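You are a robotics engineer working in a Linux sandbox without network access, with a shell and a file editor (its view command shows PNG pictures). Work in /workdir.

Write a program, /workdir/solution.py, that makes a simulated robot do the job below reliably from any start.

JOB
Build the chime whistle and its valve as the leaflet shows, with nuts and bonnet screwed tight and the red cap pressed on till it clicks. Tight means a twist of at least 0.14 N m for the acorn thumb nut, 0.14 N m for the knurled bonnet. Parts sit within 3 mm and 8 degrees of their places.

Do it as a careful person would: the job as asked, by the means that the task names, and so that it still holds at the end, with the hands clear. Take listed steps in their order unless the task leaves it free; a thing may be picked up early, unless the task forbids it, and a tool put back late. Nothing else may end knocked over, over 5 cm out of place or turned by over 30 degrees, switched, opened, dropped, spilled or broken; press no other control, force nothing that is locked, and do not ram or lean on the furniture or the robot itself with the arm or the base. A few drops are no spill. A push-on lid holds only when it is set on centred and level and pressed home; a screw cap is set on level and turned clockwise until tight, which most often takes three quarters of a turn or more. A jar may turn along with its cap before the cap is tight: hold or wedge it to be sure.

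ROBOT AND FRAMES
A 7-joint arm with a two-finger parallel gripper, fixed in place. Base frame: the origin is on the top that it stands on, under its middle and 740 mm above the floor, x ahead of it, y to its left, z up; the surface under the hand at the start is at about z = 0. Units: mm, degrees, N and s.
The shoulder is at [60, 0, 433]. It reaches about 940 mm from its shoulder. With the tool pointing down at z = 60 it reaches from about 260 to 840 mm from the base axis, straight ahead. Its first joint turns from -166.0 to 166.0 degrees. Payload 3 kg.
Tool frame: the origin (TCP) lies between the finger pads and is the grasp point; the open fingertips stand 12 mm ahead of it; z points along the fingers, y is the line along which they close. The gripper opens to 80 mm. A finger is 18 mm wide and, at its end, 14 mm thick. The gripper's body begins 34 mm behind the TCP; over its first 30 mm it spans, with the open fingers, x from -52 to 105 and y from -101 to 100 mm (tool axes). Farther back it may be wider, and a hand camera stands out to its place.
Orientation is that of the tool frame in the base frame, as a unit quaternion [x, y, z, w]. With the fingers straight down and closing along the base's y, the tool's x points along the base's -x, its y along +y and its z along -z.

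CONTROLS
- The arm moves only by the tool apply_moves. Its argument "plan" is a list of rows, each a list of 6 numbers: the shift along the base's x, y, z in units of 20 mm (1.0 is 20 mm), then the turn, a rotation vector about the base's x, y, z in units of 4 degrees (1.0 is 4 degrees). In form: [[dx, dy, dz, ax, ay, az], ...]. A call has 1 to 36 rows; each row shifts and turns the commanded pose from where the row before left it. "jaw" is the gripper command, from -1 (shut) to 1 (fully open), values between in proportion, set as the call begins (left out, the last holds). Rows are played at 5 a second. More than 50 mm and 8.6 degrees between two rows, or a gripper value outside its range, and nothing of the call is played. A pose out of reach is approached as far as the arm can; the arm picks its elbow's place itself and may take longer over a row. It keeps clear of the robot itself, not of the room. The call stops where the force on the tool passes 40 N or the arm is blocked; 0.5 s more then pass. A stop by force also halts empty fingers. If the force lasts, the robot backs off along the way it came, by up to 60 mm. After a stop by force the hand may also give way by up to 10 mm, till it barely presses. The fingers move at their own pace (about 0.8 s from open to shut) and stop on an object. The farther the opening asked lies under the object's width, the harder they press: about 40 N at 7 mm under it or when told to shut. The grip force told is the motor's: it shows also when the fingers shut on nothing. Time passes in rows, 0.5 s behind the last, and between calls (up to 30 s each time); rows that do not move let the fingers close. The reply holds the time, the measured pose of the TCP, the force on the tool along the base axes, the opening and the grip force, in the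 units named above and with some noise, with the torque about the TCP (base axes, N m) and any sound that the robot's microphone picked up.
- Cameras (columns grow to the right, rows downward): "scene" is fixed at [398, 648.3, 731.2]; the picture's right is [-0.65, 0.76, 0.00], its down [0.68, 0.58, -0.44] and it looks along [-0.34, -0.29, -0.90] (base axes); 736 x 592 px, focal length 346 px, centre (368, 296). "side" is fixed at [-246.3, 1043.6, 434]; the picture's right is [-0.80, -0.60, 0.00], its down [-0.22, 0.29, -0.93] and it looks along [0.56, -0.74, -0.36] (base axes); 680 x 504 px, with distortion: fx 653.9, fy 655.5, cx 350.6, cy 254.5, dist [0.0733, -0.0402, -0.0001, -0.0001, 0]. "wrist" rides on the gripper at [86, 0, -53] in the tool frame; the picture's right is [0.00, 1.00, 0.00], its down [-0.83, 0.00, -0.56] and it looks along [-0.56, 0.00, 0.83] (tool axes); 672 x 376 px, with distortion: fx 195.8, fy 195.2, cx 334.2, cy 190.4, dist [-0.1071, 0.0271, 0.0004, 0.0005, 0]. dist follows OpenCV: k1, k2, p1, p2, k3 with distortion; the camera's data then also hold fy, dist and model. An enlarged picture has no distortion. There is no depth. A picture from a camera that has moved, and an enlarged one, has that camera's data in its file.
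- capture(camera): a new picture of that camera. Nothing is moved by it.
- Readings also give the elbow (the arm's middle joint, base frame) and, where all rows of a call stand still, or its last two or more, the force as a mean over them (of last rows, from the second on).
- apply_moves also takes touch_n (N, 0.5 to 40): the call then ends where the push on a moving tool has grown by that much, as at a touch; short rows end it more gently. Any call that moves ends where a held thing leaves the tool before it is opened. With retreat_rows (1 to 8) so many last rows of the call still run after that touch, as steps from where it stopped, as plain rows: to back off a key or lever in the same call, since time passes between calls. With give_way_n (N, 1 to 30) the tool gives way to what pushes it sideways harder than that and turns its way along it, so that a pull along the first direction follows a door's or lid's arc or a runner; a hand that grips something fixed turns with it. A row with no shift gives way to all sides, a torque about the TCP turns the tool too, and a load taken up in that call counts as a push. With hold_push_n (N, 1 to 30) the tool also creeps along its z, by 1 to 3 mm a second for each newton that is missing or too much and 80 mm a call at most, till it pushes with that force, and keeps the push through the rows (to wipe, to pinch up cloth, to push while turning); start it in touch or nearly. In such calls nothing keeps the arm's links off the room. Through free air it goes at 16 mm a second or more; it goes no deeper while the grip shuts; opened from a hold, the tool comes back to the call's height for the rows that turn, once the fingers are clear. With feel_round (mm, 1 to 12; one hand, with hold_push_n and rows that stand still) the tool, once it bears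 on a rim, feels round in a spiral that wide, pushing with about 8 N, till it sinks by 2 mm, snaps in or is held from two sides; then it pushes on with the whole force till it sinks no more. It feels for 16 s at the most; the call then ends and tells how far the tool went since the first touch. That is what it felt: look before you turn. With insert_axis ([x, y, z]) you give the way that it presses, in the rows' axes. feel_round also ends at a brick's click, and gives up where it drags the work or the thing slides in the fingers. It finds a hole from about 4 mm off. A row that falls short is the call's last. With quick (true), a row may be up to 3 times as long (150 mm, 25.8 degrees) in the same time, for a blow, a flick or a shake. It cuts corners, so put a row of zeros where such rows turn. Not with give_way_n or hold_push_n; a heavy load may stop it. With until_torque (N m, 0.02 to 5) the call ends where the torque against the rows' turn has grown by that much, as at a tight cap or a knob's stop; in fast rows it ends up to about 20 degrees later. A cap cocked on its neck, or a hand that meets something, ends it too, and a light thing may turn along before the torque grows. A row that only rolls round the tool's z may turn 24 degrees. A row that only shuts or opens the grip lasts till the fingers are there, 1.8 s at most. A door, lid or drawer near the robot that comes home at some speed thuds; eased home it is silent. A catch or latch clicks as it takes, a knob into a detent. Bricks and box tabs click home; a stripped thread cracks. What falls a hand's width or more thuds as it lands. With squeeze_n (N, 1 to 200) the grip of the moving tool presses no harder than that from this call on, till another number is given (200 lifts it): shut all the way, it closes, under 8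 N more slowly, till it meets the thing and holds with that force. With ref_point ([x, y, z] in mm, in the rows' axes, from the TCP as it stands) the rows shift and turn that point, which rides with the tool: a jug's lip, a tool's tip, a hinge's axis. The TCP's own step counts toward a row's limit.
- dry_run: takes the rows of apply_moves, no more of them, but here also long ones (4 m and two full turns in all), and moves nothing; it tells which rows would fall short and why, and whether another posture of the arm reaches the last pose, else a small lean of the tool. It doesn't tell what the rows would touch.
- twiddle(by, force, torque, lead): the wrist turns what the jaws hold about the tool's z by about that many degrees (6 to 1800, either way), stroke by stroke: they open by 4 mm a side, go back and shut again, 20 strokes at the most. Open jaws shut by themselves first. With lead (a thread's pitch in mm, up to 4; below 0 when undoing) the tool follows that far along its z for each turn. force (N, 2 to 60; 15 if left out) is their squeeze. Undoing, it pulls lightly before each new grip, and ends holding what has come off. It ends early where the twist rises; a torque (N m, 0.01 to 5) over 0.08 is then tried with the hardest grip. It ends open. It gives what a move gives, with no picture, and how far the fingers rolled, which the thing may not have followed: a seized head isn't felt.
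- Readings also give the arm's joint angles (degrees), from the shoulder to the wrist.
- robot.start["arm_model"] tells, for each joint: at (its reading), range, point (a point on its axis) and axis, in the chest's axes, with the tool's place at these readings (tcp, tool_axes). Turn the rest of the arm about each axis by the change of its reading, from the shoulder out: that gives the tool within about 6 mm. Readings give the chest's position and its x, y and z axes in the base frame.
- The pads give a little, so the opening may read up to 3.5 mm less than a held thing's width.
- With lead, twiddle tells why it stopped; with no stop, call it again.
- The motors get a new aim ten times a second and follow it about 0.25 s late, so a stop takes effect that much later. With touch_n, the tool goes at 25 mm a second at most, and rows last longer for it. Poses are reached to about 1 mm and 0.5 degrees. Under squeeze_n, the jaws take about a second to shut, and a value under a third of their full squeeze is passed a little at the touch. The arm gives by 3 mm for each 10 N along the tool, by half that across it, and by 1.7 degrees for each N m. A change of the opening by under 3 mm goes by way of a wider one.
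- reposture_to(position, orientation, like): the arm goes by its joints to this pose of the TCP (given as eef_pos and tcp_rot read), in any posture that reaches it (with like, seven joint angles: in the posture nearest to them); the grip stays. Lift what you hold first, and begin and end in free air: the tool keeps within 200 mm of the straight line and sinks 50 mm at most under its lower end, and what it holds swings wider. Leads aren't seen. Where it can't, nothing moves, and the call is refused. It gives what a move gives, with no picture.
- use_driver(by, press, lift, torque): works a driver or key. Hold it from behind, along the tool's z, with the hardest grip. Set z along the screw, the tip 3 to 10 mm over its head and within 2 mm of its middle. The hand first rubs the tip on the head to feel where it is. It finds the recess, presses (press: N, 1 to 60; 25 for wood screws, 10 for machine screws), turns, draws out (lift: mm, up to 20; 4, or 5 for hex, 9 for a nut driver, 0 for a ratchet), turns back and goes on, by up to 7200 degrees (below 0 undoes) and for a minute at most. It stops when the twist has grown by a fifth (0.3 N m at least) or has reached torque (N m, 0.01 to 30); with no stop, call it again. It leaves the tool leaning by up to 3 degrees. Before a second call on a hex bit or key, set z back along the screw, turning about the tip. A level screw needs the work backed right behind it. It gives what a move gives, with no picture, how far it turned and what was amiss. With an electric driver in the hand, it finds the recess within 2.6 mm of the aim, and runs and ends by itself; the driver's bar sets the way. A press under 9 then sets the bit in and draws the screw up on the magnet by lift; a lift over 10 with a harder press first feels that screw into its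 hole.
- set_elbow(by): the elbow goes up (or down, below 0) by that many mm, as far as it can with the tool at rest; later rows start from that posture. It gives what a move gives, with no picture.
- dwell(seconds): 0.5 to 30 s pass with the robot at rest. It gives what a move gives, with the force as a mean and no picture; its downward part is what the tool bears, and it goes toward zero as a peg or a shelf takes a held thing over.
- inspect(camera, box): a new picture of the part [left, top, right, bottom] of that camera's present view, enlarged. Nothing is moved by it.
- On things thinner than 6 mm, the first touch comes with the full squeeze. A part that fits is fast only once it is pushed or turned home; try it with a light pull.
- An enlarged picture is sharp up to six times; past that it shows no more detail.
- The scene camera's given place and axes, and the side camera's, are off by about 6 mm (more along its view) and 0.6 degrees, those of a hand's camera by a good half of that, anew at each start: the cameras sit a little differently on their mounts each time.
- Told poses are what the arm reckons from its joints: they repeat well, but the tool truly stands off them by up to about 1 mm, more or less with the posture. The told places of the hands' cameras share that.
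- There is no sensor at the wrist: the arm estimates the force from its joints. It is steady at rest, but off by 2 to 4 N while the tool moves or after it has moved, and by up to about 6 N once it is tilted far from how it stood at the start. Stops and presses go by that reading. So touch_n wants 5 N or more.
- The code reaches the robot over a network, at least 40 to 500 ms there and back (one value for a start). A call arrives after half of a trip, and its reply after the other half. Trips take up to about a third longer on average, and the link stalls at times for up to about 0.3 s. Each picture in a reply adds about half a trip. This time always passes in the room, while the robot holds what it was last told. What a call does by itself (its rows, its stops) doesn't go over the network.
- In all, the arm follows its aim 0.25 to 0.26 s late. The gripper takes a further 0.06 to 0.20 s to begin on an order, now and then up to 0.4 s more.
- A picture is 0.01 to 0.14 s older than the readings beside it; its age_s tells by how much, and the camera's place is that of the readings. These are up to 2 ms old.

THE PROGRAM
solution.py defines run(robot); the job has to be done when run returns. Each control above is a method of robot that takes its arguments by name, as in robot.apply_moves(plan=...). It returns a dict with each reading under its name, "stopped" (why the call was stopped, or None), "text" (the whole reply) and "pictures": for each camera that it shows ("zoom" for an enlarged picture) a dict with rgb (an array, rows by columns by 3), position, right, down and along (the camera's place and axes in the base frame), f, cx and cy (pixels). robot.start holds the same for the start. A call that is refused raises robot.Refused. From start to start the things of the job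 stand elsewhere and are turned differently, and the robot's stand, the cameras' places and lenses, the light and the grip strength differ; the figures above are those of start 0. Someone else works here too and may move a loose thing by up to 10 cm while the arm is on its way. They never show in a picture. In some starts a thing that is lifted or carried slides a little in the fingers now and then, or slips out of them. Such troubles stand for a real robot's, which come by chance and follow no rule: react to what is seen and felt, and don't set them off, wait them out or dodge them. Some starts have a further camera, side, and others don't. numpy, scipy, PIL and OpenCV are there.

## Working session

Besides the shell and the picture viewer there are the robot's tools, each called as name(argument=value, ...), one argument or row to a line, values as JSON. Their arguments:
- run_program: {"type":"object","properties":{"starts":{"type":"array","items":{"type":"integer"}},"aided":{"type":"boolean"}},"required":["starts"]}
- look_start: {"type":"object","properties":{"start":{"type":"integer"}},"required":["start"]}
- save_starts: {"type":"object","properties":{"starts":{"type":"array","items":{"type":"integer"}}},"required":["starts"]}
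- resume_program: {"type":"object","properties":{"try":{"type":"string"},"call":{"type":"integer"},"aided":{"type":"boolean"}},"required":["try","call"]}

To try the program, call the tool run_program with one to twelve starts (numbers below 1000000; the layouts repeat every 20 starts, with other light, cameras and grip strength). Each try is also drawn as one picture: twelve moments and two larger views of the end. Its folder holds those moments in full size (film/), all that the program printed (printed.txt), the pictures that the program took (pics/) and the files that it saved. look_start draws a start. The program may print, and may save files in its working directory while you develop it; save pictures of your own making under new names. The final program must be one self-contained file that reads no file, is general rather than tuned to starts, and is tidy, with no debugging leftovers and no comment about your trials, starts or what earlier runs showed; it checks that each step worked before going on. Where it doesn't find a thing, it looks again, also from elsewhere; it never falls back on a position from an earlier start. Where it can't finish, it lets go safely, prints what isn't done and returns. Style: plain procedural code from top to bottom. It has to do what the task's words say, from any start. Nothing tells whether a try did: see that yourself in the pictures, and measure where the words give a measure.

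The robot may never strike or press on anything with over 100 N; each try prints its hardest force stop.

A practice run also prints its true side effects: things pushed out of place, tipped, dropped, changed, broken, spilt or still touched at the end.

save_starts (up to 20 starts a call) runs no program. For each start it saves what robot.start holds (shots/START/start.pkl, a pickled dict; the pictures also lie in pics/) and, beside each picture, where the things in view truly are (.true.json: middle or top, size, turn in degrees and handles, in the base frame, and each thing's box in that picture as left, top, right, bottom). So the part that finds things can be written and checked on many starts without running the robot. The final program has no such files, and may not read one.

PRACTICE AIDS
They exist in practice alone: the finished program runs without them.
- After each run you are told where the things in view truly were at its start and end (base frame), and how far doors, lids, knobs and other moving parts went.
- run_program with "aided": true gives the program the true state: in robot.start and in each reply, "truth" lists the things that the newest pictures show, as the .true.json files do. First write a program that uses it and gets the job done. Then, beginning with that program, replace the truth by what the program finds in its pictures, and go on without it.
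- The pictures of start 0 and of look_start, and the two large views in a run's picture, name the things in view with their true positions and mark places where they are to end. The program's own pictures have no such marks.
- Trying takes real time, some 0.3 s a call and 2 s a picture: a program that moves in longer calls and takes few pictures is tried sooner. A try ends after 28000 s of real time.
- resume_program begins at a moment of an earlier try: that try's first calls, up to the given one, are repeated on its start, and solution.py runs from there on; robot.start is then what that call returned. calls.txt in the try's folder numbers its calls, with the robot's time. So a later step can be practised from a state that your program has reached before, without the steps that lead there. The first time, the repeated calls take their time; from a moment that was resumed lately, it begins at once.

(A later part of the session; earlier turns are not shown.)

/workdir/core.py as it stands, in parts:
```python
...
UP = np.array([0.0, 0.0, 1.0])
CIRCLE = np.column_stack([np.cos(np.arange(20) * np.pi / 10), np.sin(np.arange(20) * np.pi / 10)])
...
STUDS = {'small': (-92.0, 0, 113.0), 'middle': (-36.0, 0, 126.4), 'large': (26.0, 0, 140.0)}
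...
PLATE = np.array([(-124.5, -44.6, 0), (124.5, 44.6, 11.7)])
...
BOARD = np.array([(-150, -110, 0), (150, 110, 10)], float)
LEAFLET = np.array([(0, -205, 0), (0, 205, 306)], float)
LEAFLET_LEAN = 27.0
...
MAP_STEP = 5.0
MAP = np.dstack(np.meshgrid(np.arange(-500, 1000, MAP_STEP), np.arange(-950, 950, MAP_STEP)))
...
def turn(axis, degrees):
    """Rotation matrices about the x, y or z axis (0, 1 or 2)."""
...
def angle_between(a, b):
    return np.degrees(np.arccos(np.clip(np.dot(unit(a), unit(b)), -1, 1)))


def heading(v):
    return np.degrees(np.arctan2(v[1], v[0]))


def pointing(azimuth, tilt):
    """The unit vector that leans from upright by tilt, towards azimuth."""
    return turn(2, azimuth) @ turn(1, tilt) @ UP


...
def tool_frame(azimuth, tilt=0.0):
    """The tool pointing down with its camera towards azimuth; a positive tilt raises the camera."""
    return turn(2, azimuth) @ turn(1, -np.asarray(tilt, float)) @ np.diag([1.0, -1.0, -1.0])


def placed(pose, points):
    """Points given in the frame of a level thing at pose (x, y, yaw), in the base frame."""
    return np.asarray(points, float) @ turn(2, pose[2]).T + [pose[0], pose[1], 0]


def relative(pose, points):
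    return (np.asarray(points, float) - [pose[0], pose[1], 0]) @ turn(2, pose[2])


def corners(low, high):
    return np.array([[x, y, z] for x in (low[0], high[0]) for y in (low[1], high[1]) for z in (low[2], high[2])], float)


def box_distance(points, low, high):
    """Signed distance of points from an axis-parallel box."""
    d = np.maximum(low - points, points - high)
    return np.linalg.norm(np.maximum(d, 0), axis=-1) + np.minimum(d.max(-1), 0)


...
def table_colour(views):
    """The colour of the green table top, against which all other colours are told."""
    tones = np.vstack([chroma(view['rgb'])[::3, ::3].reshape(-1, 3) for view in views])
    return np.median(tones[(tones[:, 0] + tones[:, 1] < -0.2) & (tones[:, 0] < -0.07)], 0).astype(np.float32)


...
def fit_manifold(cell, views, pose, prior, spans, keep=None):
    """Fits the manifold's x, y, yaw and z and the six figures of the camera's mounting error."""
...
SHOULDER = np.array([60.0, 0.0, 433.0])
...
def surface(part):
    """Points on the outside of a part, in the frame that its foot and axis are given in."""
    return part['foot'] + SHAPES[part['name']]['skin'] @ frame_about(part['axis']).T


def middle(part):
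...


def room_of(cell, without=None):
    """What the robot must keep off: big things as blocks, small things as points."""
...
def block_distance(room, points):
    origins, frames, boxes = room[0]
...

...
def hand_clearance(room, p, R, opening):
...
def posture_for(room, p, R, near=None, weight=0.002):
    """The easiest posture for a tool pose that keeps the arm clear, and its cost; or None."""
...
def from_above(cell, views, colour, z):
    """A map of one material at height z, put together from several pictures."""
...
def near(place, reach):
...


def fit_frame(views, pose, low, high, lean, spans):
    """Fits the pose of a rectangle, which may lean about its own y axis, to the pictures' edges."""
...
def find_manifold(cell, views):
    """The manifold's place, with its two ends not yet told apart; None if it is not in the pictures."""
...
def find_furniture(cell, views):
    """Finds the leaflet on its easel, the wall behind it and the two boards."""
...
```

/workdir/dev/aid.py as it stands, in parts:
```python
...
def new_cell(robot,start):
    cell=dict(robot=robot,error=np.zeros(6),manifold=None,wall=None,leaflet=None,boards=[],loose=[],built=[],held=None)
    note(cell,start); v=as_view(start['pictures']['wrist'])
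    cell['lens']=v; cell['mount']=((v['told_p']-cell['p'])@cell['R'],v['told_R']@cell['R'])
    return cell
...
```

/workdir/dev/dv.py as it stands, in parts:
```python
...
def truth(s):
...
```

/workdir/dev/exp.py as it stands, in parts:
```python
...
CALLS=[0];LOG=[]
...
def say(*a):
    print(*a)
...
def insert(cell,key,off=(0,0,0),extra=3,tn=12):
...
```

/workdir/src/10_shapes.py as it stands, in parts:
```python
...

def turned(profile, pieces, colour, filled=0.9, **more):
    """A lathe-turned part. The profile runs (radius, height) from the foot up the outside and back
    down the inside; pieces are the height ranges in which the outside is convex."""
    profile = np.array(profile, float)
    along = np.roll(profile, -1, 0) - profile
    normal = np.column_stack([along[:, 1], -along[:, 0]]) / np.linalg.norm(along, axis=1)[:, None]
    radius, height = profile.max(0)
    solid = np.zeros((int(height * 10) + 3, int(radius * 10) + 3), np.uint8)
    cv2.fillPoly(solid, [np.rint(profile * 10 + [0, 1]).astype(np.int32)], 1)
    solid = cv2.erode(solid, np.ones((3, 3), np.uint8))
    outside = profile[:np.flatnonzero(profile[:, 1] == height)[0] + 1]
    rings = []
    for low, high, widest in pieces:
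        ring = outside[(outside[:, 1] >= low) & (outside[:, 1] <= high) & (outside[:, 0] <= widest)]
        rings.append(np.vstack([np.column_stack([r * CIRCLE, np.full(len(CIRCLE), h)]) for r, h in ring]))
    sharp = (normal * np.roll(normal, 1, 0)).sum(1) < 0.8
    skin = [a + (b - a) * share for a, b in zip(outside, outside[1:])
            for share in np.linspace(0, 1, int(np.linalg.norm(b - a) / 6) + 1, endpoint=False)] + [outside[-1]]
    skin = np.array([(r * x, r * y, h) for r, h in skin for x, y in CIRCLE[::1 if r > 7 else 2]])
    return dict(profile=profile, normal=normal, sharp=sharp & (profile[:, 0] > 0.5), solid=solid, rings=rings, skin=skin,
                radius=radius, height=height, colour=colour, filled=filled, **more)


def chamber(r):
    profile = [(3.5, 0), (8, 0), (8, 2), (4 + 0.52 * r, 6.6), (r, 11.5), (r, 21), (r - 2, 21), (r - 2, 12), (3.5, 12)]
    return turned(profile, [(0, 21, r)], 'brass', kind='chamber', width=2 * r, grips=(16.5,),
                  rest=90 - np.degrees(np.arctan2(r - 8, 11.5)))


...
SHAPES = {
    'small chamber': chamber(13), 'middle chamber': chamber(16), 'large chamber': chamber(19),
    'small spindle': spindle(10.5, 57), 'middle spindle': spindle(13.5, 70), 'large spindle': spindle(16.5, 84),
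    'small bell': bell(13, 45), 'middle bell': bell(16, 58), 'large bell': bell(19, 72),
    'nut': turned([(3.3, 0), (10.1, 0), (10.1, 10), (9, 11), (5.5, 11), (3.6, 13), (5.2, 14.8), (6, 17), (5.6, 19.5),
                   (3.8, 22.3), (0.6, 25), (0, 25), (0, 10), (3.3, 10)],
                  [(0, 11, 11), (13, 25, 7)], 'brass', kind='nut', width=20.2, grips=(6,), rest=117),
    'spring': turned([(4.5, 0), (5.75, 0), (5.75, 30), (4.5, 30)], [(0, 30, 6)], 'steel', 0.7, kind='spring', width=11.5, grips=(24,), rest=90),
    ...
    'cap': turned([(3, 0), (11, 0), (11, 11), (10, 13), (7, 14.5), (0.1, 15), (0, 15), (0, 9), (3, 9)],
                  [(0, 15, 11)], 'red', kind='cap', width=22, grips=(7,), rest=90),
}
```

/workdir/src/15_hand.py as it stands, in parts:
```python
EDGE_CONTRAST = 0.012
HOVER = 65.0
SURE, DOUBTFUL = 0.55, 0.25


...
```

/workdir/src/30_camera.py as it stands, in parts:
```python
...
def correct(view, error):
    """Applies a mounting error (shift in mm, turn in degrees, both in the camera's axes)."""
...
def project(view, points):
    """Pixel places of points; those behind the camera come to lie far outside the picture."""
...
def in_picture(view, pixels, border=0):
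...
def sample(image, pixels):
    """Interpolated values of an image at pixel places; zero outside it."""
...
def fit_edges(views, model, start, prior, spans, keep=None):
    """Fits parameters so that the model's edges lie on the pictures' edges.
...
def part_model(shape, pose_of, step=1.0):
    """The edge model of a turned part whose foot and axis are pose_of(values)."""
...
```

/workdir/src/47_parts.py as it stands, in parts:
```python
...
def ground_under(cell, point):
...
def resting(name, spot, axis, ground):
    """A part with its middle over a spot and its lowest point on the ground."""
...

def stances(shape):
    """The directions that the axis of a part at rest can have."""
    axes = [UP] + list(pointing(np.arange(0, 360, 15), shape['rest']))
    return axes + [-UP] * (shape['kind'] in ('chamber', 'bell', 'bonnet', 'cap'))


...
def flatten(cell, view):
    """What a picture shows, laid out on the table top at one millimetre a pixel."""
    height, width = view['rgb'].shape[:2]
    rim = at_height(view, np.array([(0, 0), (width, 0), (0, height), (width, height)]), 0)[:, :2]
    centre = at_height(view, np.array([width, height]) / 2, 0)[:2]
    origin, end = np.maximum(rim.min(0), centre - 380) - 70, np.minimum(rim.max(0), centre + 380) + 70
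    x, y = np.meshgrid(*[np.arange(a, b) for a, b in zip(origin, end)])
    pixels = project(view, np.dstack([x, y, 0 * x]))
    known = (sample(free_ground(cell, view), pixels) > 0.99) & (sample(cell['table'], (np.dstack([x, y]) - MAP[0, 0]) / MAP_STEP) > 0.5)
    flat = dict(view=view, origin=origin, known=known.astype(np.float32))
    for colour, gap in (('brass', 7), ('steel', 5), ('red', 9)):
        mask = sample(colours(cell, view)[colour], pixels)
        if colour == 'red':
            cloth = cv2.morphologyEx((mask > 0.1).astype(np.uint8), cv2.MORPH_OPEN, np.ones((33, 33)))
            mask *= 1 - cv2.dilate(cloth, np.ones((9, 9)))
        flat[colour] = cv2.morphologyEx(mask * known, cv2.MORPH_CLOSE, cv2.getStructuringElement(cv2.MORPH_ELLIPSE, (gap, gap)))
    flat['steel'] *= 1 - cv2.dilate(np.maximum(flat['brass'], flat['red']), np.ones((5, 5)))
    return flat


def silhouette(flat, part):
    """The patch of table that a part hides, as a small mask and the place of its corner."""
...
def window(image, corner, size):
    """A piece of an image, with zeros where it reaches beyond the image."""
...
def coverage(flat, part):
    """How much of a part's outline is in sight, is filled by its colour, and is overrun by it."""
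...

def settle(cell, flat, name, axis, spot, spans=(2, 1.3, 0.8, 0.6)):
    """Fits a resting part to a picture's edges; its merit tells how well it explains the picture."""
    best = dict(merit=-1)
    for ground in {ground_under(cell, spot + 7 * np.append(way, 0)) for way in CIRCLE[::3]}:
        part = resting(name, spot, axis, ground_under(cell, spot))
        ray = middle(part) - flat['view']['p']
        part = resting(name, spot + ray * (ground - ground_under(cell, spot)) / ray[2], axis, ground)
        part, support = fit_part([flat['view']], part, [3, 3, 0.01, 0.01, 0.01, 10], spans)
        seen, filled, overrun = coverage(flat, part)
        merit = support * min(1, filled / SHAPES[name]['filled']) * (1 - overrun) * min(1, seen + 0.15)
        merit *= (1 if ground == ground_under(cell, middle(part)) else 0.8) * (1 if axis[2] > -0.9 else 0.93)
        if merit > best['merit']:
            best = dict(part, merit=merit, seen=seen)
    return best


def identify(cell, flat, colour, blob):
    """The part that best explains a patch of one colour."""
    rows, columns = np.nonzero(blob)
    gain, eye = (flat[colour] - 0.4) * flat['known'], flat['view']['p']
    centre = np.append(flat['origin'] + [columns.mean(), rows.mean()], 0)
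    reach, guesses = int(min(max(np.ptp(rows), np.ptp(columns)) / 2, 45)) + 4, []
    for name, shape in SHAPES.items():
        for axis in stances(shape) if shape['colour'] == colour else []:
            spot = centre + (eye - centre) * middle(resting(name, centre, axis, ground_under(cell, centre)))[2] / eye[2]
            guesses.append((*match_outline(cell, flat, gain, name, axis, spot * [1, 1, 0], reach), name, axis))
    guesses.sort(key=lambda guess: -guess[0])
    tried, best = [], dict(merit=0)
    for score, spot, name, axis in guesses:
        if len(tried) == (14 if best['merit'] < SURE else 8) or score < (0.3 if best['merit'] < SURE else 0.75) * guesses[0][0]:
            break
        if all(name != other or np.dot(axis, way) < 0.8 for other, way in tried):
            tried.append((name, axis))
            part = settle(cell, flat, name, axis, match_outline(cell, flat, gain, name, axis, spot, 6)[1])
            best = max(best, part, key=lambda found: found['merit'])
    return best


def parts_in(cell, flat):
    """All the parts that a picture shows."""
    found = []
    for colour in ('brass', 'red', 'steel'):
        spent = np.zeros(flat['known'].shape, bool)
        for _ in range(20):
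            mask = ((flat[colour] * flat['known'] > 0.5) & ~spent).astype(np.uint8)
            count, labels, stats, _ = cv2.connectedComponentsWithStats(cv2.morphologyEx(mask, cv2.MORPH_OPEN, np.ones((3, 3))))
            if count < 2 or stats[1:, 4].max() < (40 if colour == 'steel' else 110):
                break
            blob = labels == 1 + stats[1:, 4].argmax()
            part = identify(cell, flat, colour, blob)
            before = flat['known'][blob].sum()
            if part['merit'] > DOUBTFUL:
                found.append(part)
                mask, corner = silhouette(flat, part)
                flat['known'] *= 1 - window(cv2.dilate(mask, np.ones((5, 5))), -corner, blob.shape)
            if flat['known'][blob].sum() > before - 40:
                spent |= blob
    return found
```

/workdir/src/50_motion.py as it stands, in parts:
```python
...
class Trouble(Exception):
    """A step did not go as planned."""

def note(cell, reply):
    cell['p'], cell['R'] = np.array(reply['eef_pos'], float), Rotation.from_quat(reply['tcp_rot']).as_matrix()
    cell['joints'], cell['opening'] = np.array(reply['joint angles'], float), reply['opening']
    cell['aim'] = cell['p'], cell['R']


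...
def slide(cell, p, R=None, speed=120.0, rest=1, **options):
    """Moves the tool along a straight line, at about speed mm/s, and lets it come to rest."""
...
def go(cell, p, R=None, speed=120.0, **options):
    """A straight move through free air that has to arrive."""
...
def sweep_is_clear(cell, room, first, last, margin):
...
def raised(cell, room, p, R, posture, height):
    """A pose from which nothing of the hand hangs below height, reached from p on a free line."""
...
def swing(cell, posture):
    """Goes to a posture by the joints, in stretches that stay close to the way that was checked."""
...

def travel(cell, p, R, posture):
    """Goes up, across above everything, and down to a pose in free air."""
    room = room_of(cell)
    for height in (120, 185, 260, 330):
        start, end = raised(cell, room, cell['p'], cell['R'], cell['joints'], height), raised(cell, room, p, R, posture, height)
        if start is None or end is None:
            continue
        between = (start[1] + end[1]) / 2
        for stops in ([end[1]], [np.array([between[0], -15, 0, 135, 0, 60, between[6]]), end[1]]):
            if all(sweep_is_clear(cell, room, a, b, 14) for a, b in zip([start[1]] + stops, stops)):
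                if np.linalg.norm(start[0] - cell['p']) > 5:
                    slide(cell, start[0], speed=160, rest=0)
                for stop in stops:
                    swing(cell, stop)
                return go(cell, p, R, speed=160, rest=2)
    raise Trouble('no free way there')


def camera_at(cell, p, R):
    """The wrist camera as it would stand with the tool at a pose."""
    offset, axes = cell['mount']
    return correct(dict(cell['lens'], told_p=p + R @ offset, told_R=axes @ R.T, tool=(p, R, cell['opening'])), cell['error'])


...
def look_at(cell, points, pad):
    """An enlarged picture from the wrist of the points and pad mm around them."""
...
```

View /workdir/pics/a.png

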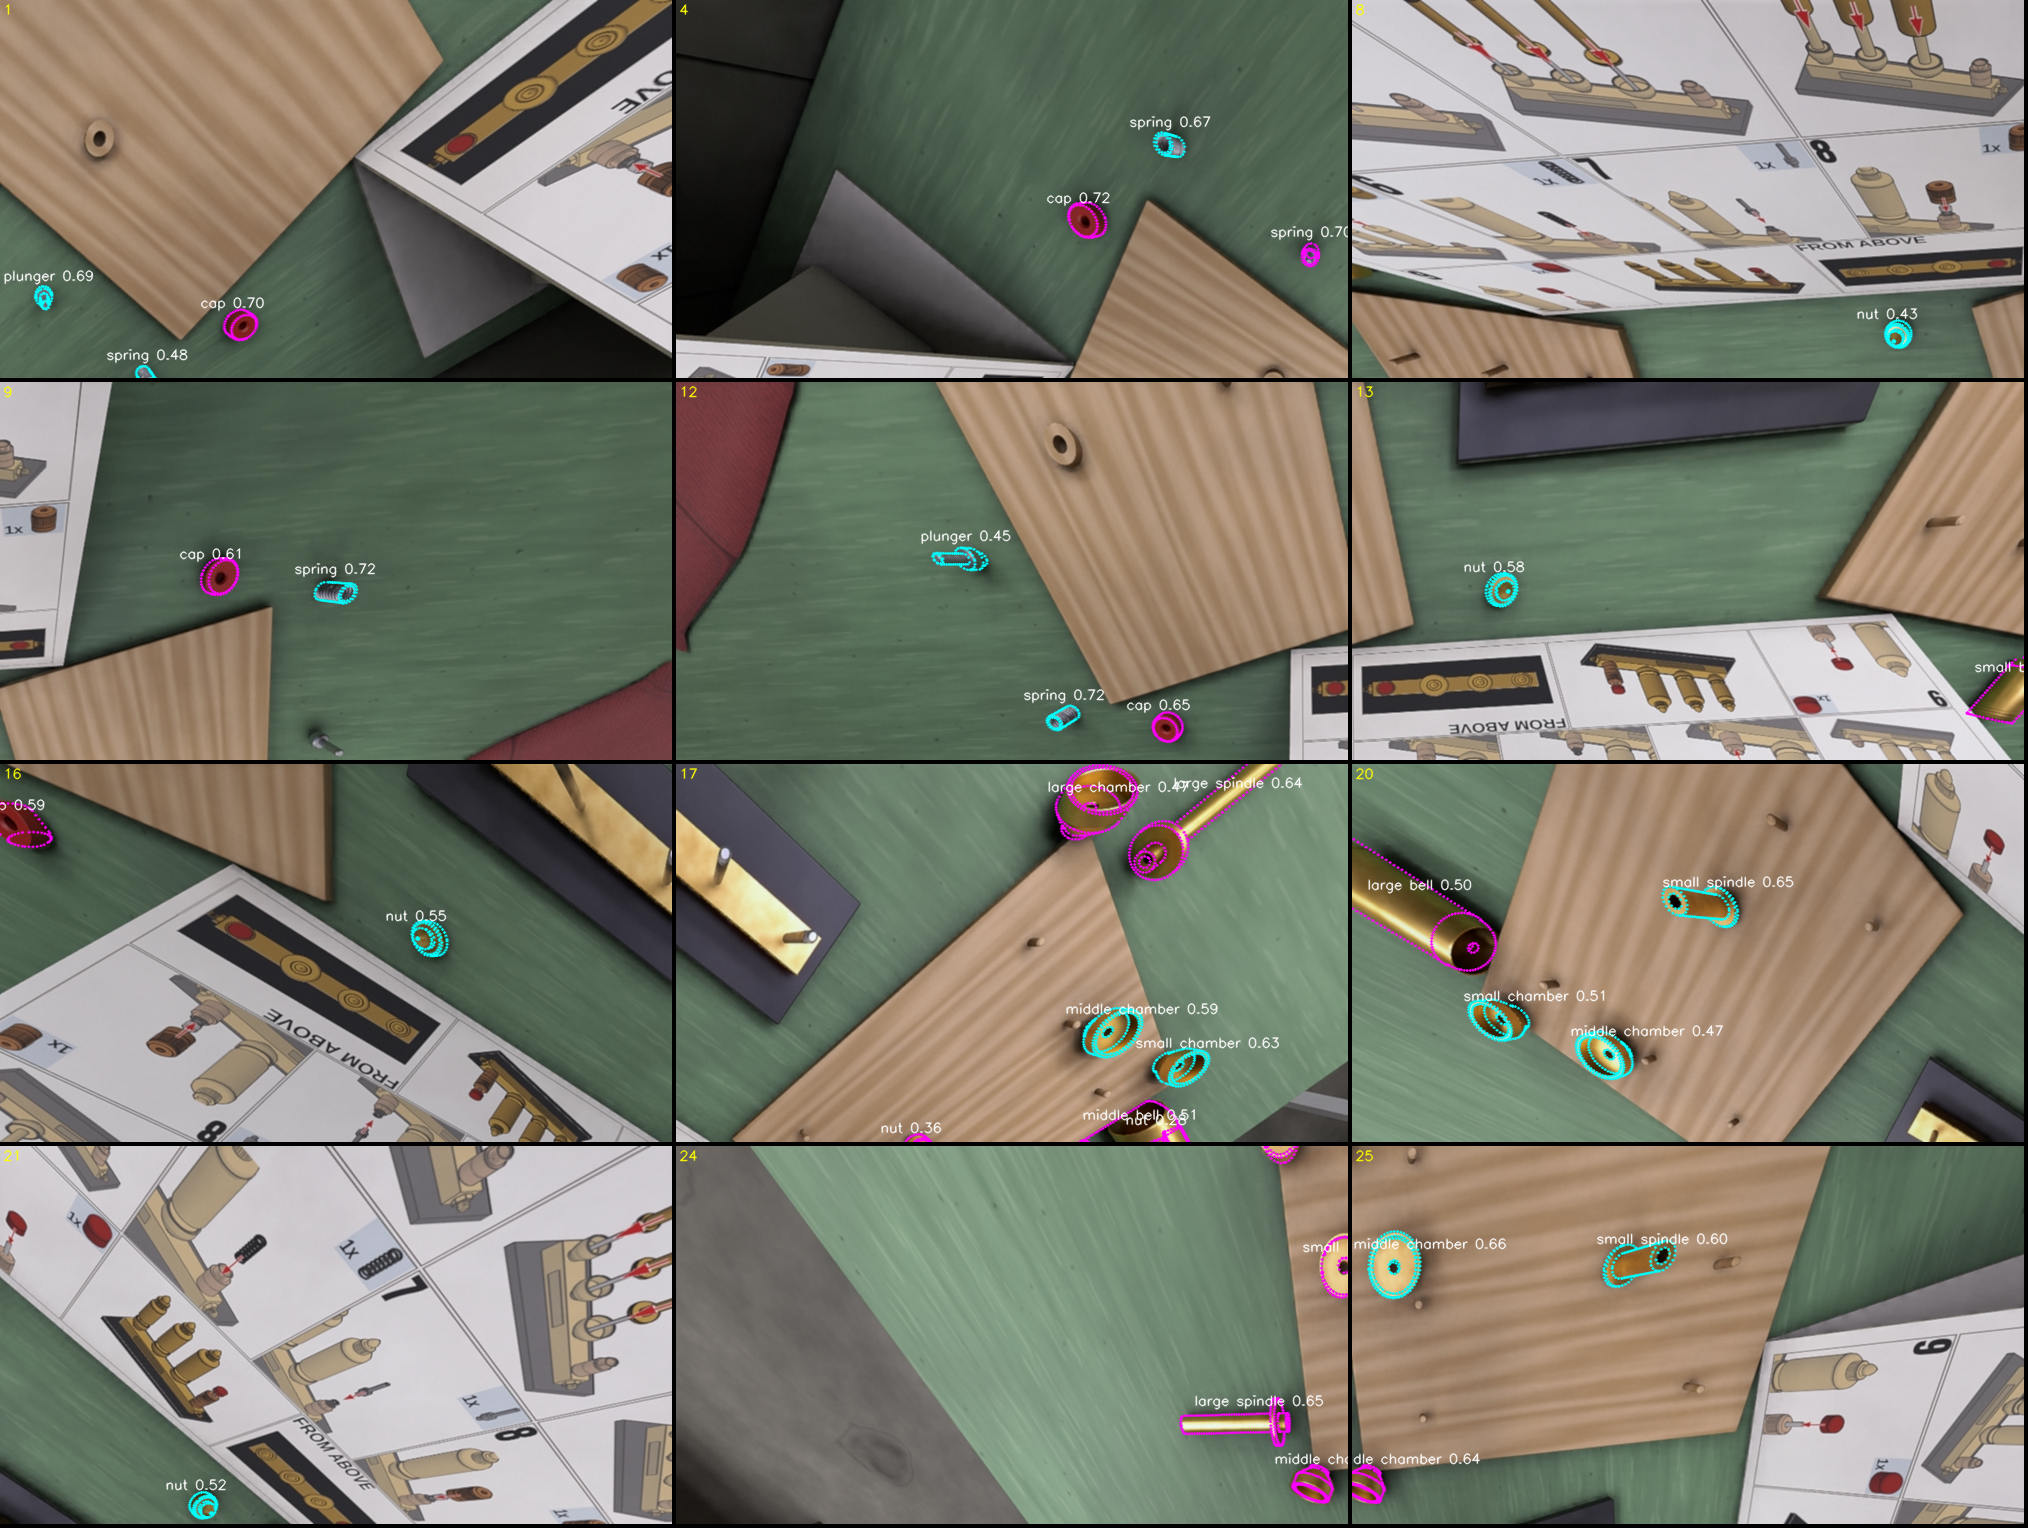

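```bash
cd /workdir; python - <<'E'
t=open('src/47_parts.py').read()
a=t.index('def settle(');b=t.index('def identify(')
t=t[:a]+'''def fit_resting(views, name, spot, axis, ground, spans):
    """Fits the place of a part at rest, and the direction of one that lies on its side."""
    def pose_of(values):
        part = resting(name, spot + np.append(values[:2], 0), pointing(heading(axis) + values[2], angle_between(axis, UP) + values[3]), ground)
        return part['foot'], part['axis']
    prior = [3, 3, 10, SHAPES[name]['sway']] if abs(axis[2]) < 0.99 else [3, 3, 0.01, 0.01]
    values, support, _ = fit_edges(views, part_model(SHAPES[name], pose_of), np.zeros(4), prior, spans)
    foot, axis = pose_of(values)
    return dict(name=name, foot=foot, axis=axis), support


def settle(cell, flat, name, axis, spot, spans=(2, 1.3, 0.8, 0.5, 0.4)):
    """Fits a resting part to a picture's edges; its merit tells how well it explains the picture."""
    best, first = dict(merit=-1), ground_under(cell, spot)
    ray = middle(resting(name, spot, axis, first)) - flat['view']['p']
    for ground in {ground_under(cell, spot + 9 * np.append(way, 0)) for way in CIRCLE[::3]}:
        part, support = fit_resting([flat['view']], name, spot + ray * (ground - first) / ray[2], axis, ground, spans)
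        seen, filled, overrun = coverage(flat, part)
        merit = support * min(1, filled / SHAPES[name]['filled']) * (1 - overrun) * min(1, seen + 0.15)
        merit *= (1 if can_rest(cell, part, ground) else 0.75) * (1 if axis[2] > -0.9 else 0.95)
        if merit > best['merit']:
            best = dict(part, merit=merit, seen=seen)
    return best


'''+t[b:]
t=t.replace('''def stances(''','''def can_rest(cell, part, ground):
    """Whether a part's middle is over a board, if it is on one, or else the part is clear of the boards."""
    points = surface(part) if ground == 0 else middle(part)[None] * [1, 1, 0] + 5 * UP
    inside = -min([box_distance(relative(board['pose'], points), BOARD[0] - 99 * UP, BOARD[1] + 99 * UP * (ground > 0)).min()
                   for board in cell['boards']], default=99)
    return inside < 2 if ground == 0 else inside > -1


def stances(''')
a=t.index('def parts_in(')
t=t[:a]+'''def blobs(flat, colour):
    """The patches of one colour that nothing accounts for yet, the largest first."""
    mask = cv2.morphologyEx((flat[colour] * flat['known'] > 0.4).astype(np.uint8), cv2.MORPH_OPEN, np.ones((3, 3)))
    _, labels, stats, _ = cv2.connectedComponentsWithStats(mask)
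    return [labels == k for k in 1 + np.argsort(-stats[1:, 4]) if stats[k, 4] > (30 if colour == 'steel' else 100)]


def account_for(flat, part):
    mask, corner = silhouette(flat, part)
    flat['known'] *= 1 - window(cv2.dilate(mask, np.ones((7, 7))), -corner, flat['known'].shape)


def parts_in(cell, flat):
    """The parts in a picture that nothing accounts for yet."""
    found = []
    for colour in COLOURS:
        for blob in blobs(flat, colour)[:8]:
            for _ in range(4):
                rest = [piece for piece in blobs(flat, colour) if (piece & blob).any()]
                part = identify(cell, flat, colour, rest[0]) if rest else dict(merit=0)
                if part['merit'] < DOUBTFUL:
                    break
                found.append(part)
                account_for(flat, part)
    return found
'''
t=t.replace("for colour, gap in (('brass', 7), ('steel', 5), ('red', 9)):","for colour, gap in COLOURS.items():")
open('src/47_parts.py','w').write(t)
t=open('src/15_hand.py').read()
t=t.replace("HOVER = 65.0","HOVER = 65.0\nCOLOURS = {'brass': 7, 'red': 9, 'steel': 5}\nTILE = (174, 35, 494, 215)")
open('src/15_hand.py','w').write(t)
t=open('src/10_shapes.py').read()
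t=t.replace("filled=0.9, **more","filled=0.9, sway=0.7, **more").replace("filled=filled,","filled=filled, sway=sway,").replace("rest=90 - np.degrees(np.arctan2(r - 8, 11.5)))","rest=93 - np.degrees(np.arctan2(r - 8, 11.5)), sway=6)").replace("rest=117)","rest=117, sway=3)").replace("grips=(7,), rest=90","grips=(7,), rest=90, sway=6")
open('src/10_shapes.py','w').write(t)
t=open('src/50_motion.py').read()
a=t.index('def travel(');b=t.index('def camera_at(')
t=t[:a]+'''def travel(cell, p, R, posture, rest=2):
    """Goes up, across above everything, and down to a pose in free air."""
    room = room_of(cell)
    for direct in (True, False):
        for height in (110, 180, 250, 330):
            start, end = raised(cell, room, cell['p'], cell['R'], cell['joints'], height), raised(cell, room, p, R, posture, height)
            if start is None or end is None:
                continue
            between = (start[1] + end[1]) / 2
            stops = [end[1]] if direct else [np.array([between[0], -15, 0, 135, 0, 60, between[6]]), end[1]]
            if all(sweep_is_clear(cell, room, a, b, 14) for a, b in zip([start[1]] + stops, stops)):
                if np.linalg.norm(start[0] - cell['p']) > 5:
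                    slide(cell, start[0], speed=160, rest=0)
                for stop in stops:
                    swing(cell, stop)
                if rest or np.linalg.norm(end[0] - p) > 5:
                    go(cell, p, R, speed=160, rest=rest)
                return
    raise Trouble('no free way there')


'''+t[b:]
open('src/50_motion.py','w').write(t)
E
cat > src/55_survey.py <<'E'
# ---------------------------------------------------------------- surveying the table

def look_around(cell, azimuths, reach):
    """Wide pictures from high above the table."""
    views = []
    for azimuth in sorted(azimuths, reverse=heading(cell['p'] - SHOULDER) > 0):
        p, R = SHOULDER * [1, 1, 0] + turn(2, azimuth) @ [reach, 0, 430], tool_frame(azimuth + 180, 14)
        swing(cell, posture_for(room_of(cell), p, R, cell['joints'])[0])
        views.append(photograph(cell))
    return views


def manifold_points(cell):
    return placed(cell['manifold'], np.vstack([corners(*PLATE), list(STUDS.values())]))


def calibrate(cell):
    """Measures the manifold from several sides, and with it how the camera sits on the hand."""
    pose, room, views = cell['manifold'], room_of(cell), []
    outline_points = np.vstack([manifold_points(cell), placed(pose, [(92, 0, 140)])])
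    for side, along in ((90, 0), (180, -70), (180, 70), (270, 0))[::1 if cell['joints'][6] < -45 else -1]:
        R = tool_frame(heading(pose - SHOULDER) + side)
        for z in (205, 245, 290):
            p = placed(pose, [along, 0, z]) + 15 * R[:, 0]
            found = posture_for(room, p, R, cell['joints'])
            if found and hand_clearance(room, p, R, 80) > 22:
                travel(cell, p, R, found[0])
                views.append(look_at(cell, outline_points, 14))
                break
    fits = [fit_manifold(cell, views, pose + [0, 0, flip], [6, 6, 3, 0.01, 3, 3, 8, 0.4, 0.4, 0.4], [10, 8, 6, 4, 3, 2, 1.5, 1, 0.7, 0.5, 0.4])
            for flip in (0, 180)]
    values, support, _ = max(fits, key=lambda fit: fit[1])
    if support < 0.45:
        raise Trouble('the manifold could not be measured')
    cell['manifold'], cell['error'] = values[:3], values[4:]


def survey_furniture(cell):
    """Finds the manifold, the leaflet, the wall and the boards."""
    views = []
    for azimuths, reach in (((-60, 0, 60), 350), ((-90, -30, 30, 90), 400)):
        views += look_around(cell, azimuths, reach)
        cell['green'] = table_colour(views)
        cell['manifold'] = find_manifold(cell, views)
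        if cell['manifold'] is not None:
            break
    else:
        raise Trouble('the manifold was not found')
    find_furniture(cell, views)
    calibrate(cell)
    for view in views:
        correct(view, cell['error'])
    if cell['leaflet'] is not None:
        cell['leaflet'] = fit_frame(views, cell['leaflet'], *LEAFLET, LEAFLET_LEAN, [7, 5, 3, 2])[0]
    for board in cell['boards']:
        board['pose'] = fit_frame(views, board['pose'], BOARD[0] * [1, 1, 0] + BOARD[1] * UP, BOARD[1], 0, [8, 5, 3, 2, 1.5])[0]
    cell['hints'] = sum(from_above(cell, views, colour, 15) for colour in COLOURS)


def in_sight(room, spot, eye):
    """Whether neither the furniture nor the robot's own column stands between a spot and the eye."""
    ray = spot + np.linspace(0.12, 0.9, 24)[:, None] * (eye - spot)
    return block_distance(room, ray).min() > 3 and np.linalg.norm((ray - SHOULDER)[:, :2], axis=1).min() > 110


def stand_over(cell, spot, distance):
    """Brings the camera to look aslant at a spot, from a side that it has not yet been seen from."""
    room, ways = room_of(cell), []
    earlier = [eye - spot for target, eye in cell['looks'] if np.linalg.norm(target - spot) < 130]
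    for azimuth in heading(spot - SHOULDER) + np.arange(0, 360, 30):
        for slant in (28, 15, 42):
            R, eye = tool_frame(azimuth, 18 - slant), spot + distance * pointing(azimuth, slant)
            p = eye - R @ cell['mount'][0]
            if in_sight(room, spot, eye) and hand_clearance(room, p, R, 80) > 20:
                found = posture_for(room, p, R, cell['joints'], 0.006)
                if found and found[1] < 12:
                    repeats = sum(3 * np.exp(-angle_between(eye - spot, other) / 25) for other in earlier)
                    ways.append((found[1] + abs(slant - 28) / 12 + repeats, p, R, found[0]))
    for _, p, R, posture in sorted(ways, key=lambda way: way[0])[:4]:
        try:
            travel(cell, p, R, posture, rest=0)
        except NoWay:
            continue
        cell['looks'].append((spot, p + R @ cell['mount'][0]))
        return True
    return False


def merge(cell, part):
    """Enters a newly seen part, unless one that was seen better stands in its place."""
    rivals = [other for other in cell['loose'] if overlap(part, other)]
    if all(other['merit'] < part['merit'] for other in rivals):
        cell['loose'] = [other for other in cell['loose'] if not overlap(part, other)] + [part]


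def overlap(part, other):
    cores = [thing['foot'] + np.linspace(0.15, 0.85, 7)[:, None] * SHAPES[thing['name']]['height'] * thing['axis'] for thing in (part, other)]
    return cdist(*cores).min() < 0.33 * (SHAPES[part['name']]['width'] + SHAPES[other['name']]['width']) + 2


def explain(cell, view):
    """Lays a picture out, forgets the parts that have gone from it and strikes out those surely in it."""
    flat, kept = flatten(cell, view), []
    for part in cell['loose']:
        seen, filled, _ = coverage(flat, part) if in_picture(view, project(view, middle(part)), -150) else (0, 1, 0)
        if seen < 0.7 or filled > 0.55 * SHAPES[part['name']]['filled']:
            kept += [part]
    cell['loose'], flat['shown'] = kept, flat['known'].copy()
    for part in kept:
        if part['merit'] > SURE and in_picture(view, project(view, middle(part)), -150):
            account_for(flat, part)
    return flat


def examine(cell, box):
    """Looks at a part of the camera's field, and closely at whatever is new there. Gives a map of what was seen."""
    flat = explain(cell, photograph(cell, box))
    for colour in COLOURS:
        for blob in blobs(flat, colour)[:9]:
            if (blob * flat['known']).sum() > 0.5 * blob.sum():
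                spots = flat['origin'] + np.argwhere(blob)[::5, ::-1]
                close = explain(cell, look_at(cell, np.column_stack([spots, np.zeros(len(spots))]), 30))
                for part in parts_in(cell, close):
                    if part['seen'] > 0.6:
                        merge(cell, part)
                    if part['seen'] > 0.85:
                        account_for(flat, part)
    return sample(cv2.blur(flat['shown'], (31, 31)), MAP - flat['origin'])


def doubts(cell):
    """The parts that were not seen well, and whether any that is still needed is missing."""
    done = [part['name'] for part in cell['built']]
    sure = [part['name'] for part in cell['loose'] if part['merit'] > SURE]
    spare = {name: (sure + done).count(name) - (3 if name == 'nut' else 1) for name in SHAPES}
    missing = min(spare.values()) < 0
    for part in cell['loose']:
        if missing and spare[part['name']] > 0:
            part['merit'] = min(part['merit'], SURE)
    return [part for part in cell['loose'] if part['merit'] <= SURE], missing


def search(cell, interest, looks):
    """Looks over the table, where it is of most interest first, until every part is accounted for."""
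    interest = interest * cell['table'] * near(SHOULDER, 900) * ~near(SHOULDER, 110)
    for _ in range(looks):
        doubtful, missing = doubts(cell)
        if not missing:
            return
        worth = cv2.GaussianBlur(interest, (0, 0), 80 / MAP_STEP) * cell['table']
        for part in doubtful:
            tries = sum(np.linalg.norm(spot - part['foot']) < 60 for spot, _ in cell['looks'])
            worth += 0.25 ** (tries + 1) * 0.3 * near(part['foot'], 8)
        spot = np.append(MAP.reshape(-1, 2)[worth.argmax()], 15)
        seen = examine(cell, TILE) if stand_over(cell, spot, 350) else 0
        interest = interest * (1 - 0.9 * seen) * (1 - 0.5 * near(spot, 100))
E
python - <<'E'
t=open('/workdir/src/50_motion.py').read()
t=t.replace('''def note(''','''class NoWay(Trouble):
    """No way was found for a move, and nothing has moved."""


def note(''').replace("raise Trouble('no free way there')","raise NoWay('no free way there')")
open('/workdir/src/50_motion.py','w').write(t)
E
sed -i 's/loose=\[\],built/loose=[],looks=[],built/' dev/aid.py; sh build.sh
cat >> dev/exp.py <<'E'

_photo=core.photograph;SHOTS=[]
def photograph(cell,box=None):
    v=_photo(cell,box);SHOTS.append(dict(v,call=CALLS[0]));return v
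core.photograph=photograph
def keep(cell,name='all'):
    pickle.dump(dict(cell={k:v for k,v in cell.items() if k!='robot'},views=SHOTS),open(name+'.pkl','wb'))
def compare(cell,s):
    T=[t for t in truth(s%20)];out=[]
    m=[t for t in T if t['name']=='manifold'][0];out.append(f"man {(cell['manifold']-[*m['centre'][:2],m['yaw']]+180)%360-180}")
    left=list(cell['loose']);worst=0
    for t in T:
        if t['name'] in('manifold','red cap'): continue
        q=min(left,key=lambda q:np.linalg.norm(middle(q)-t['centre']),default=None);d=q and np.linalg.norm(middle(q)-t['centre'])
        if q is None or d>15: out.append('MISSING '+t['name']);continue
        left=[x for x in left if x is not q];worst=max(worst,d)
        if q['name']!=t['name'] or abs(angle_between(q['axis'],UP)-t['tilt'])>10 or d>4 or q['merit']<SURE: out.append(f"{t['name']}/{t['tilt']} as {q['name']}/{angle_between(q['axis'],UP):.0f} m{q['merit']:.2f} d{d:.1f}")
    out+=[f"extra {q['name']}/{angle_between(q['axis'],UP):.0f} m{q['merit']:.2f}" for q in left]
    return '; '.join(out)+f' worst {worst:.1f}'
E
cat > solution.py <<'E'
import sys; sys.path.insert(0,'/workdir/dev')
from exp import *
def run(robot):
    s=int(os.getcwd().split('start')[-1]);cell=new_cell(robot,robot.start);t=time.time()
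    try:
        survey_furniture(cell);n=len(SHOTS);t1=time.time()
        search(cell,(0.04+np.minimum(cell['hints'],1))*np.exp(-(np.linalg.norm(MAP-cell['manifold'][:2],axis=2)/560)**4),12)
        say(compare(cell,s),'looks',len(cell['looks']),'pics',n,len(SHOTS),'real',round(t1-t),round(time.time()-t1));keep(cell)
        for part in cell['loose']:
            if part['name']=='cap' or (part['axis'][2]<.9 and SHAPES[part['name']]['kind'] in('chamber','nut')):
                for k in range(2):
                    if stand_over(cell,middle(part),190): look_at(cell,surface(part),8)
    finally: keep(cell)
E
```

```text
(no output)
```

run_program(
  starts=[11,13,16,18],
  aided=true,
)

```text
start 11: the program ran to its end; ended at 48 s after 27 calls; force stops 0; side effects: none; picture: runs/019_start11/film.png
truly, at the start (base frame, mm): whistle manifold middle [358.0, -75.0, 70.0], turned -134.0 degrees; small steam chamber middle [565.0, 290.0, 21.0], turned 164.0 degrees; small whistle spindle middle [596.0, 95.0, 39.0], turned 142.0 degrees; small whistle bell middle [745.0, 9.0, 13.0], turned 34.0 degrees; middle steam chamber middle [528.0, 228.0, 21.0], turned -51.0 degrees; middle whistle spindle middle [716.0, 173.0, 35.0], turned -150.0 degrees; middle whistle bell middle [310.0, 25.0, 29.0], turned 7.0 degrees; large steam chamber middle [393.0, 184.0, 14.0], turned -70.0 degrees; large whistle spindle middle [405.0, 260.0, 12.0], turned 36.0 degrees; large whistle bell middle [633.0, 299.0, 18.0], turned 130.0 degrees; valve spring middle [206.0, -499.0, 15.0], turned -110.0 degrees; valve plunger middle [108.0, -437.0, 22.0], turned -111.0 degrees; acorn thumb nut middle [253.0, -57.0, 13.0], turned 161.0 degrees; acorn thumb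 nut middle [32.0, -283.0, 23.0], turned -131.0 degrees; acorn thumb nut middle [380.0, -221.0, 13.0], turned 28.0 degrees; knurled bonnet middle [218.0, -182.0, 17.0], turned 100.0 degrees
truly, at the end (base frame, mm): whistle manifold middle [358.0, -75.0, 70.0], turned -134.0 degrees; small steam chamber middle [565.0, 290.0, 21.0], turned 164.0 degrees; small whistle spindle middle [596.0, 95.0, 39.0], turned 142.0 degrees; small whistle bell middle [745.0, 9.0, 13.0], turned 34.0 degrees; middle steam chamber middle [528.0, 228.0, 21.0], turned -51.0 degrees; middle whistle spindle middle [716.0, 173.0, 35.0], turned -150.0 degrees; middle whistle bell middle [310.0, 25.0, 29.0], turned 7.0 degrees; large steam chamber middle [393.0, 184.0, 14.0], turned -70.0 degrees; large whistle spindle middle [405.0, 260.0, 12.0], turned 36.0 degrees; large whistle bell middle [633.0, 299.0, 18.0], turned 130.0 degrees; valve spring middle [206.0, -499.0, 15.0], turned -110.0 degrees; valve plunger middle [108.0, -437.0, 22.0], turned -111.0 degrees; acorn thumb nut middle [253.0, -57.0, 13.0], turned 161.0 degrees; acorn thumb nut middle [32.0, -283.0, 23.0], turned -131.0 degrees; acorn thumb nut middle [380.0, -221.0, 13.0], turned 28.0 degrees; knurled bonnet middle [218.0, -182.0, 17.0], turned 100.0 degrees
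man [-0.55 -0.08 -0.25]; MISSING small chamber; MISSING small spindle; MISSING small bell; MISSING middle chamber; MISSING middle spindle; MISSING large chamber; MISSING large spindle; MISSING large bell; MISSING spring; MISSING plunger; MISSING nut worst 1.3 looks 1 pics 7 13 real 50 15

start 13: the program ran to its end; ended at 76 s after 60 calls; force stops 0; side effects: none; picture: runs/019_start13/film.png
truly, at the start (base frame, mm): whistle manifold middle [263.0, -400.0, 70.0], turned -19.0 degrees; small steam chamber middle [158.0, -162.0, 21.0], turned 168.0 degrees; small whistle spindle middle [421.0, -52.0, 39.0], turned 94.0 degrees; small whistle bell middle [125.0, -234.0, 23.0], turned 169.0 degrees; middle steam chamber middle [361.0, -88.0, 21.0], turned 119.0 degrees; middle whistle spindle middle [299.0, 47.0, 35.0], turned -141.0 degrees; middle whistle bell middle [380.0, -254.0, 29.0], turned 177.0 degrees; large steam chamber middle [240.0, 57.0, 11.0], turned -88.0 degrees; large whistle spindle middle [387.0, 28.0, 42.0], turned -6.0 degrees; large whistle bell middle [242.0, -16.0, 46.0], turned -20.0 degrees; valve spring middle [362.0, -601.0, 25.0], turned 25.0 degrees; valve plunger middle [148.0, -530.0, 22.0], turned -20.0 degrees; acorn thumb nut middle [450.0, -755.0, 23.0], turned -144.0 degrees; acorn thumb nut middle [187.0, -715.0, 23.0], turned 87.0 degrees; acorn thumb nut middle [478.0, -667.0, 8.0], turned 82.0 degrees; knurled bonnet middle [483.0, -724.0, 13.0], turned 96.0 degrees
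truly, at the end (base frame, mm): whistle manifold middle [263.0, -400.0, 70.0], turned -19.0 degrees; small steam chamber middle [158.0, -162.0, 21.0], turned 168.0 degrees; small whistle spindle middle [421.0, -52.0, 39.0], turned 94.0 degrees; small whistle bell middle [125.0, -234.0, 23.0], turned 169.0 degrees; middle steam chamber middle [361.0, -88.0, 21.0], turned 119.0 degrees; middle whistle spindle middle [299.0, 47.0, 35.0], turned -141.0 degrees; middle whistle bell middle [380.0, -254.0, 29.0], turned 177.0 degrees; large steam chamber middle [240.0, 57.0, 11.0], turned -88.0 degrees; large whistle spindle middle [387.0, 28.0, 42.0], turned -6.0 degrees; large whistle bell middle [242.0, -16.0, 46.0], turned -20.0 degrees; valve spring middle [362.0, -601.0, 25.0], turned 25.0 degrees; valve plunger middle [148.0, -530.0, 22.0], turned -20.0 degrees; acorn thumb nut middle [450.0, -755.0, 23.0], turned -144.0 degrees; acorn thumb nut middle [187.0, -715.0, 23.0], turned 87.0 degrees; acorn thumb nut middle [478.0, -667.0, 8.0], turned 82.0 degrees; knurled bonnet middle [483.0, -724.0, 13.0], turned 96.0 degrees
man [ 0.83 -0.11  0.02]; MISSING small chamber; MISSING small spindle; MISSING middle chamber; MISSING middle spindle; MISSING large chamber; MISSING large spindle; MISSING large bell; MISSING spring; MISSING plunger; extra cap/0 m0.78; extra spring/90 m0.76; extra plunger/97 m0.28; extra plunger/97 m0.30; extra plunger/97 m0.28 worst 1.7 looks 3 pics 7 34 real 39 69

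start 16: the program ran to its end; ended at 67 s after 46 calls; force stops 0; side effects: none; picture: runs/019_start16/film.png
truly, at the start (base frame, mm): whistle manifold middle [423.0, 34.0, 70.0], turned -59.0 degrees; small steam chamber middle [840.0, 131.0, 11.0], turned 137.0 degrees; small whistle spindle middle [716.0, 279.0, 39.0], turned 78.0 degrees; small whistle bell middle [586.0, 393.0, 23.0], turned 133.0 degrees; middle steam chamber middle [600.0, 36.0, 13.0], turned -52.0 degrees; middle whistle spindle middle [646.0, 360.0, 45.0], turned -153.0 degrees; middle whistle bell middle [435.0, 225.0, 29.0], turned -15.0 degrees; large steam chamber middle [722.0, 106.0, 21.0], turned 130.0 degrees; large whistle spindle middle [478.0, 340.0, 12.0], turned -123.0 degrees; large whistle bell middle [689.0, 212.0, 46.0], turned -175.0 degrees; valve spring middle [322.0, -151.0, 25.0], turned -81.0 degrees; valve plunger middle [251.0, -230.0, 32.0], turned -13.0 degrees; acorn thumb nut middle [171.0, -342.0, 8.0], turned 95.0 degrees; acorn thumb nut middle [240.0, 18.0, 13.0], turned -137.0 degrees; acorn thumb nut middle [386.0, -203.0, 23.0], turned -144.0 degrees; knurled bonnet middle [168.0, -185.0, 27.0], turned 130.0 degrees
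truly, at the end (base frame, mm): whistle manifold middle [423.0, 34.0, 70.0], turned -59.0 degrees; small steam chamber middle [840.0, 131.0, 11.0], turned 137.0 degrees; small whistle spindle middle [716.0, 279.0, 39.0], turned 78.0 degrees; small whistle bell middle [586.0, 393.0, 23.0], turned 133.0 degrees; middle steam chamber middle [600.0, 36.0, 13.0], turned -52.0 degrees; middle whistle spindle middle [646.0, 360.0, 45.0], turned -153.0 degrees; middle whistle bell middle [435.0, 225.0, 29.0], turned -15.0 degrees; large steam chamber middle [722.0, 106.0, 21.0], turned 130.0 degrees; large whistle spindle middle [478.0, 340.0, 12.0], turned -123.0 degrees; large whistle bell middle [689.0, 212.0, 46.0], turned -175.0 degrees; valve spring middle [322.0, -151.0, 25.0], turned -81.0 degrees; valve plunger middle [251.0, -230.0, 32.0], turned -13.0 degrees; acorn thumb nut middle [171.0, -342.0, 8.0], turned 95.0 degrees; acorn thumb nut middle [240.0, 18.0, 13.0], turned -137.0 degrees; acorn thumb nut middle [386.0, -203.0, 23.0], turned -144.0 degrees; knurled bonnet middle [168.0, -185.0, 27.0], turned 130.0 degrees
man [-1.3  -0.09  0.05]; MISSING small spindle; MISSING small bell; MISSING middle spindle; MISSING middle bell; MISSING large spindle; MISSING large bell; MISSING spring; MISSING plunger; MISSING nut; bonnet/0 as bonnet/0 m0.89 d4.3; extra cap/0 m0.71; extra spring/90 m0.68 worst 4.3 looks 3 pics 7 19 real 39 35

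start 18: the program ran to its end; ended at 59 s after 47 calls; force stops 0; side effects: none; picture: runs/019_start18/film.png
truly, at the start (base frame, mm): whistle manifold middle [516.0, 49.0, 70.0], turned -135.0 degrees; small steam chamber middle [848.0, 202.0, 21.0], turned 67.0 degrees; small whistle spindle middle [789.0, 333.0, 39.0], turned 3.0 degrees; small whistle bell middle [861.0, 162.0, 23.0], turned -101.0 degrees; middle steam chamber middle [401.0, 180.0, 11.0], turned -137.0 degrees; middle whistle spindle middle [587.0, 415.0, 10.0], turned -149.0 degrees; middle whistle bell middle [492.0, 321.0, 29.0], turned 87.0 degrees; large steam chamber middle [623.0, 177.0, 13.0], turned -65.0 degrees; large whistle spindle middle [483.0, 131.0, 42.0], turned -15.0 degrees; large whistle bell middle [658.0, 281.0, 46.0], turned -118.0 degrees; valve spring middle [616.0, 29.0, 15.0], turned 132.0 degrees; valve plunger middle [266.0, -159.0, 32.0], turned -138.0 degrees; acorn thumb nut middle [254.0, -220.0, 23.0], turned -4.0 degrees; acorn thumb nut middle [324.0, -152.0, 23.0], turned -19.0 degrees; acorn thumb nut middle [440.0, -260.0, 8.0], turned -130.0 degrees; knurled bonnet middle [332.0, 132.0, 17.0], turned 5.0 degrees
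truly, at the end (base frame, mm): whistle manifold middle [516.0, 49.0, 70.0], turned -135.0 degrees; small steam chamber middle [848.0, 202.0, 21.0], turned 67.0 degrees; small whistle spindle middle [789.0, 333.0, 39.0], turned 3.0 degrees; small whistle bell middle [861.0, 162.0, 23.0], turned -101.0 degrees; middle steam chamber middle [401.0, 180.0, 11.0], turned -137.0 degrees; middle whistle spindle middle [587.0, 415.0, 10.0], turned -149.0 degrees; middle whistle bell middle [492.0, 321.0, 29.0], turned 87.0 degrees; large steam chamber middle [623.0, 177.0, 13.0], turned -65.0 degrees; large whistle spindle middle [483.0, 131.0, 42.0], turned -15.0 degrees; large whistle bell middle [658.0, 281.0, 46.0], turned -118.0 degrees; valve spring middle [616.0, 29.0, 15.0], turned 132.0 degrees; valve plunger middle [266.0, -159.0, 32.0], turned -138.0 degrees; acorn thumb nut middle [254.0, -220.0, 23.0], turned -4.0 degrees; acorn thumb nut middle [324.0, -152.0, 23.0], turned -19.0 degrees; acorn thumb nut middle [440.0, -260.0, 8.0], turned -130.0 degrees; knurled bonnet middle [332.0, 132.0, 17.0], turned 5.0 degrees
man [-0.45  0.31 -0.09]; MISSING small spindle; MISSING middle spindle; large chamber/45 as large chamber/0 m0.57 d5.4; MISSING plunger; MISSING nut; MISSING nut; MISSING bonnet; extra small spindle/0 m0.73; extra cap/0 m0.76 worst 5.4 looks 2 pics 7 22 real 39 32
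```

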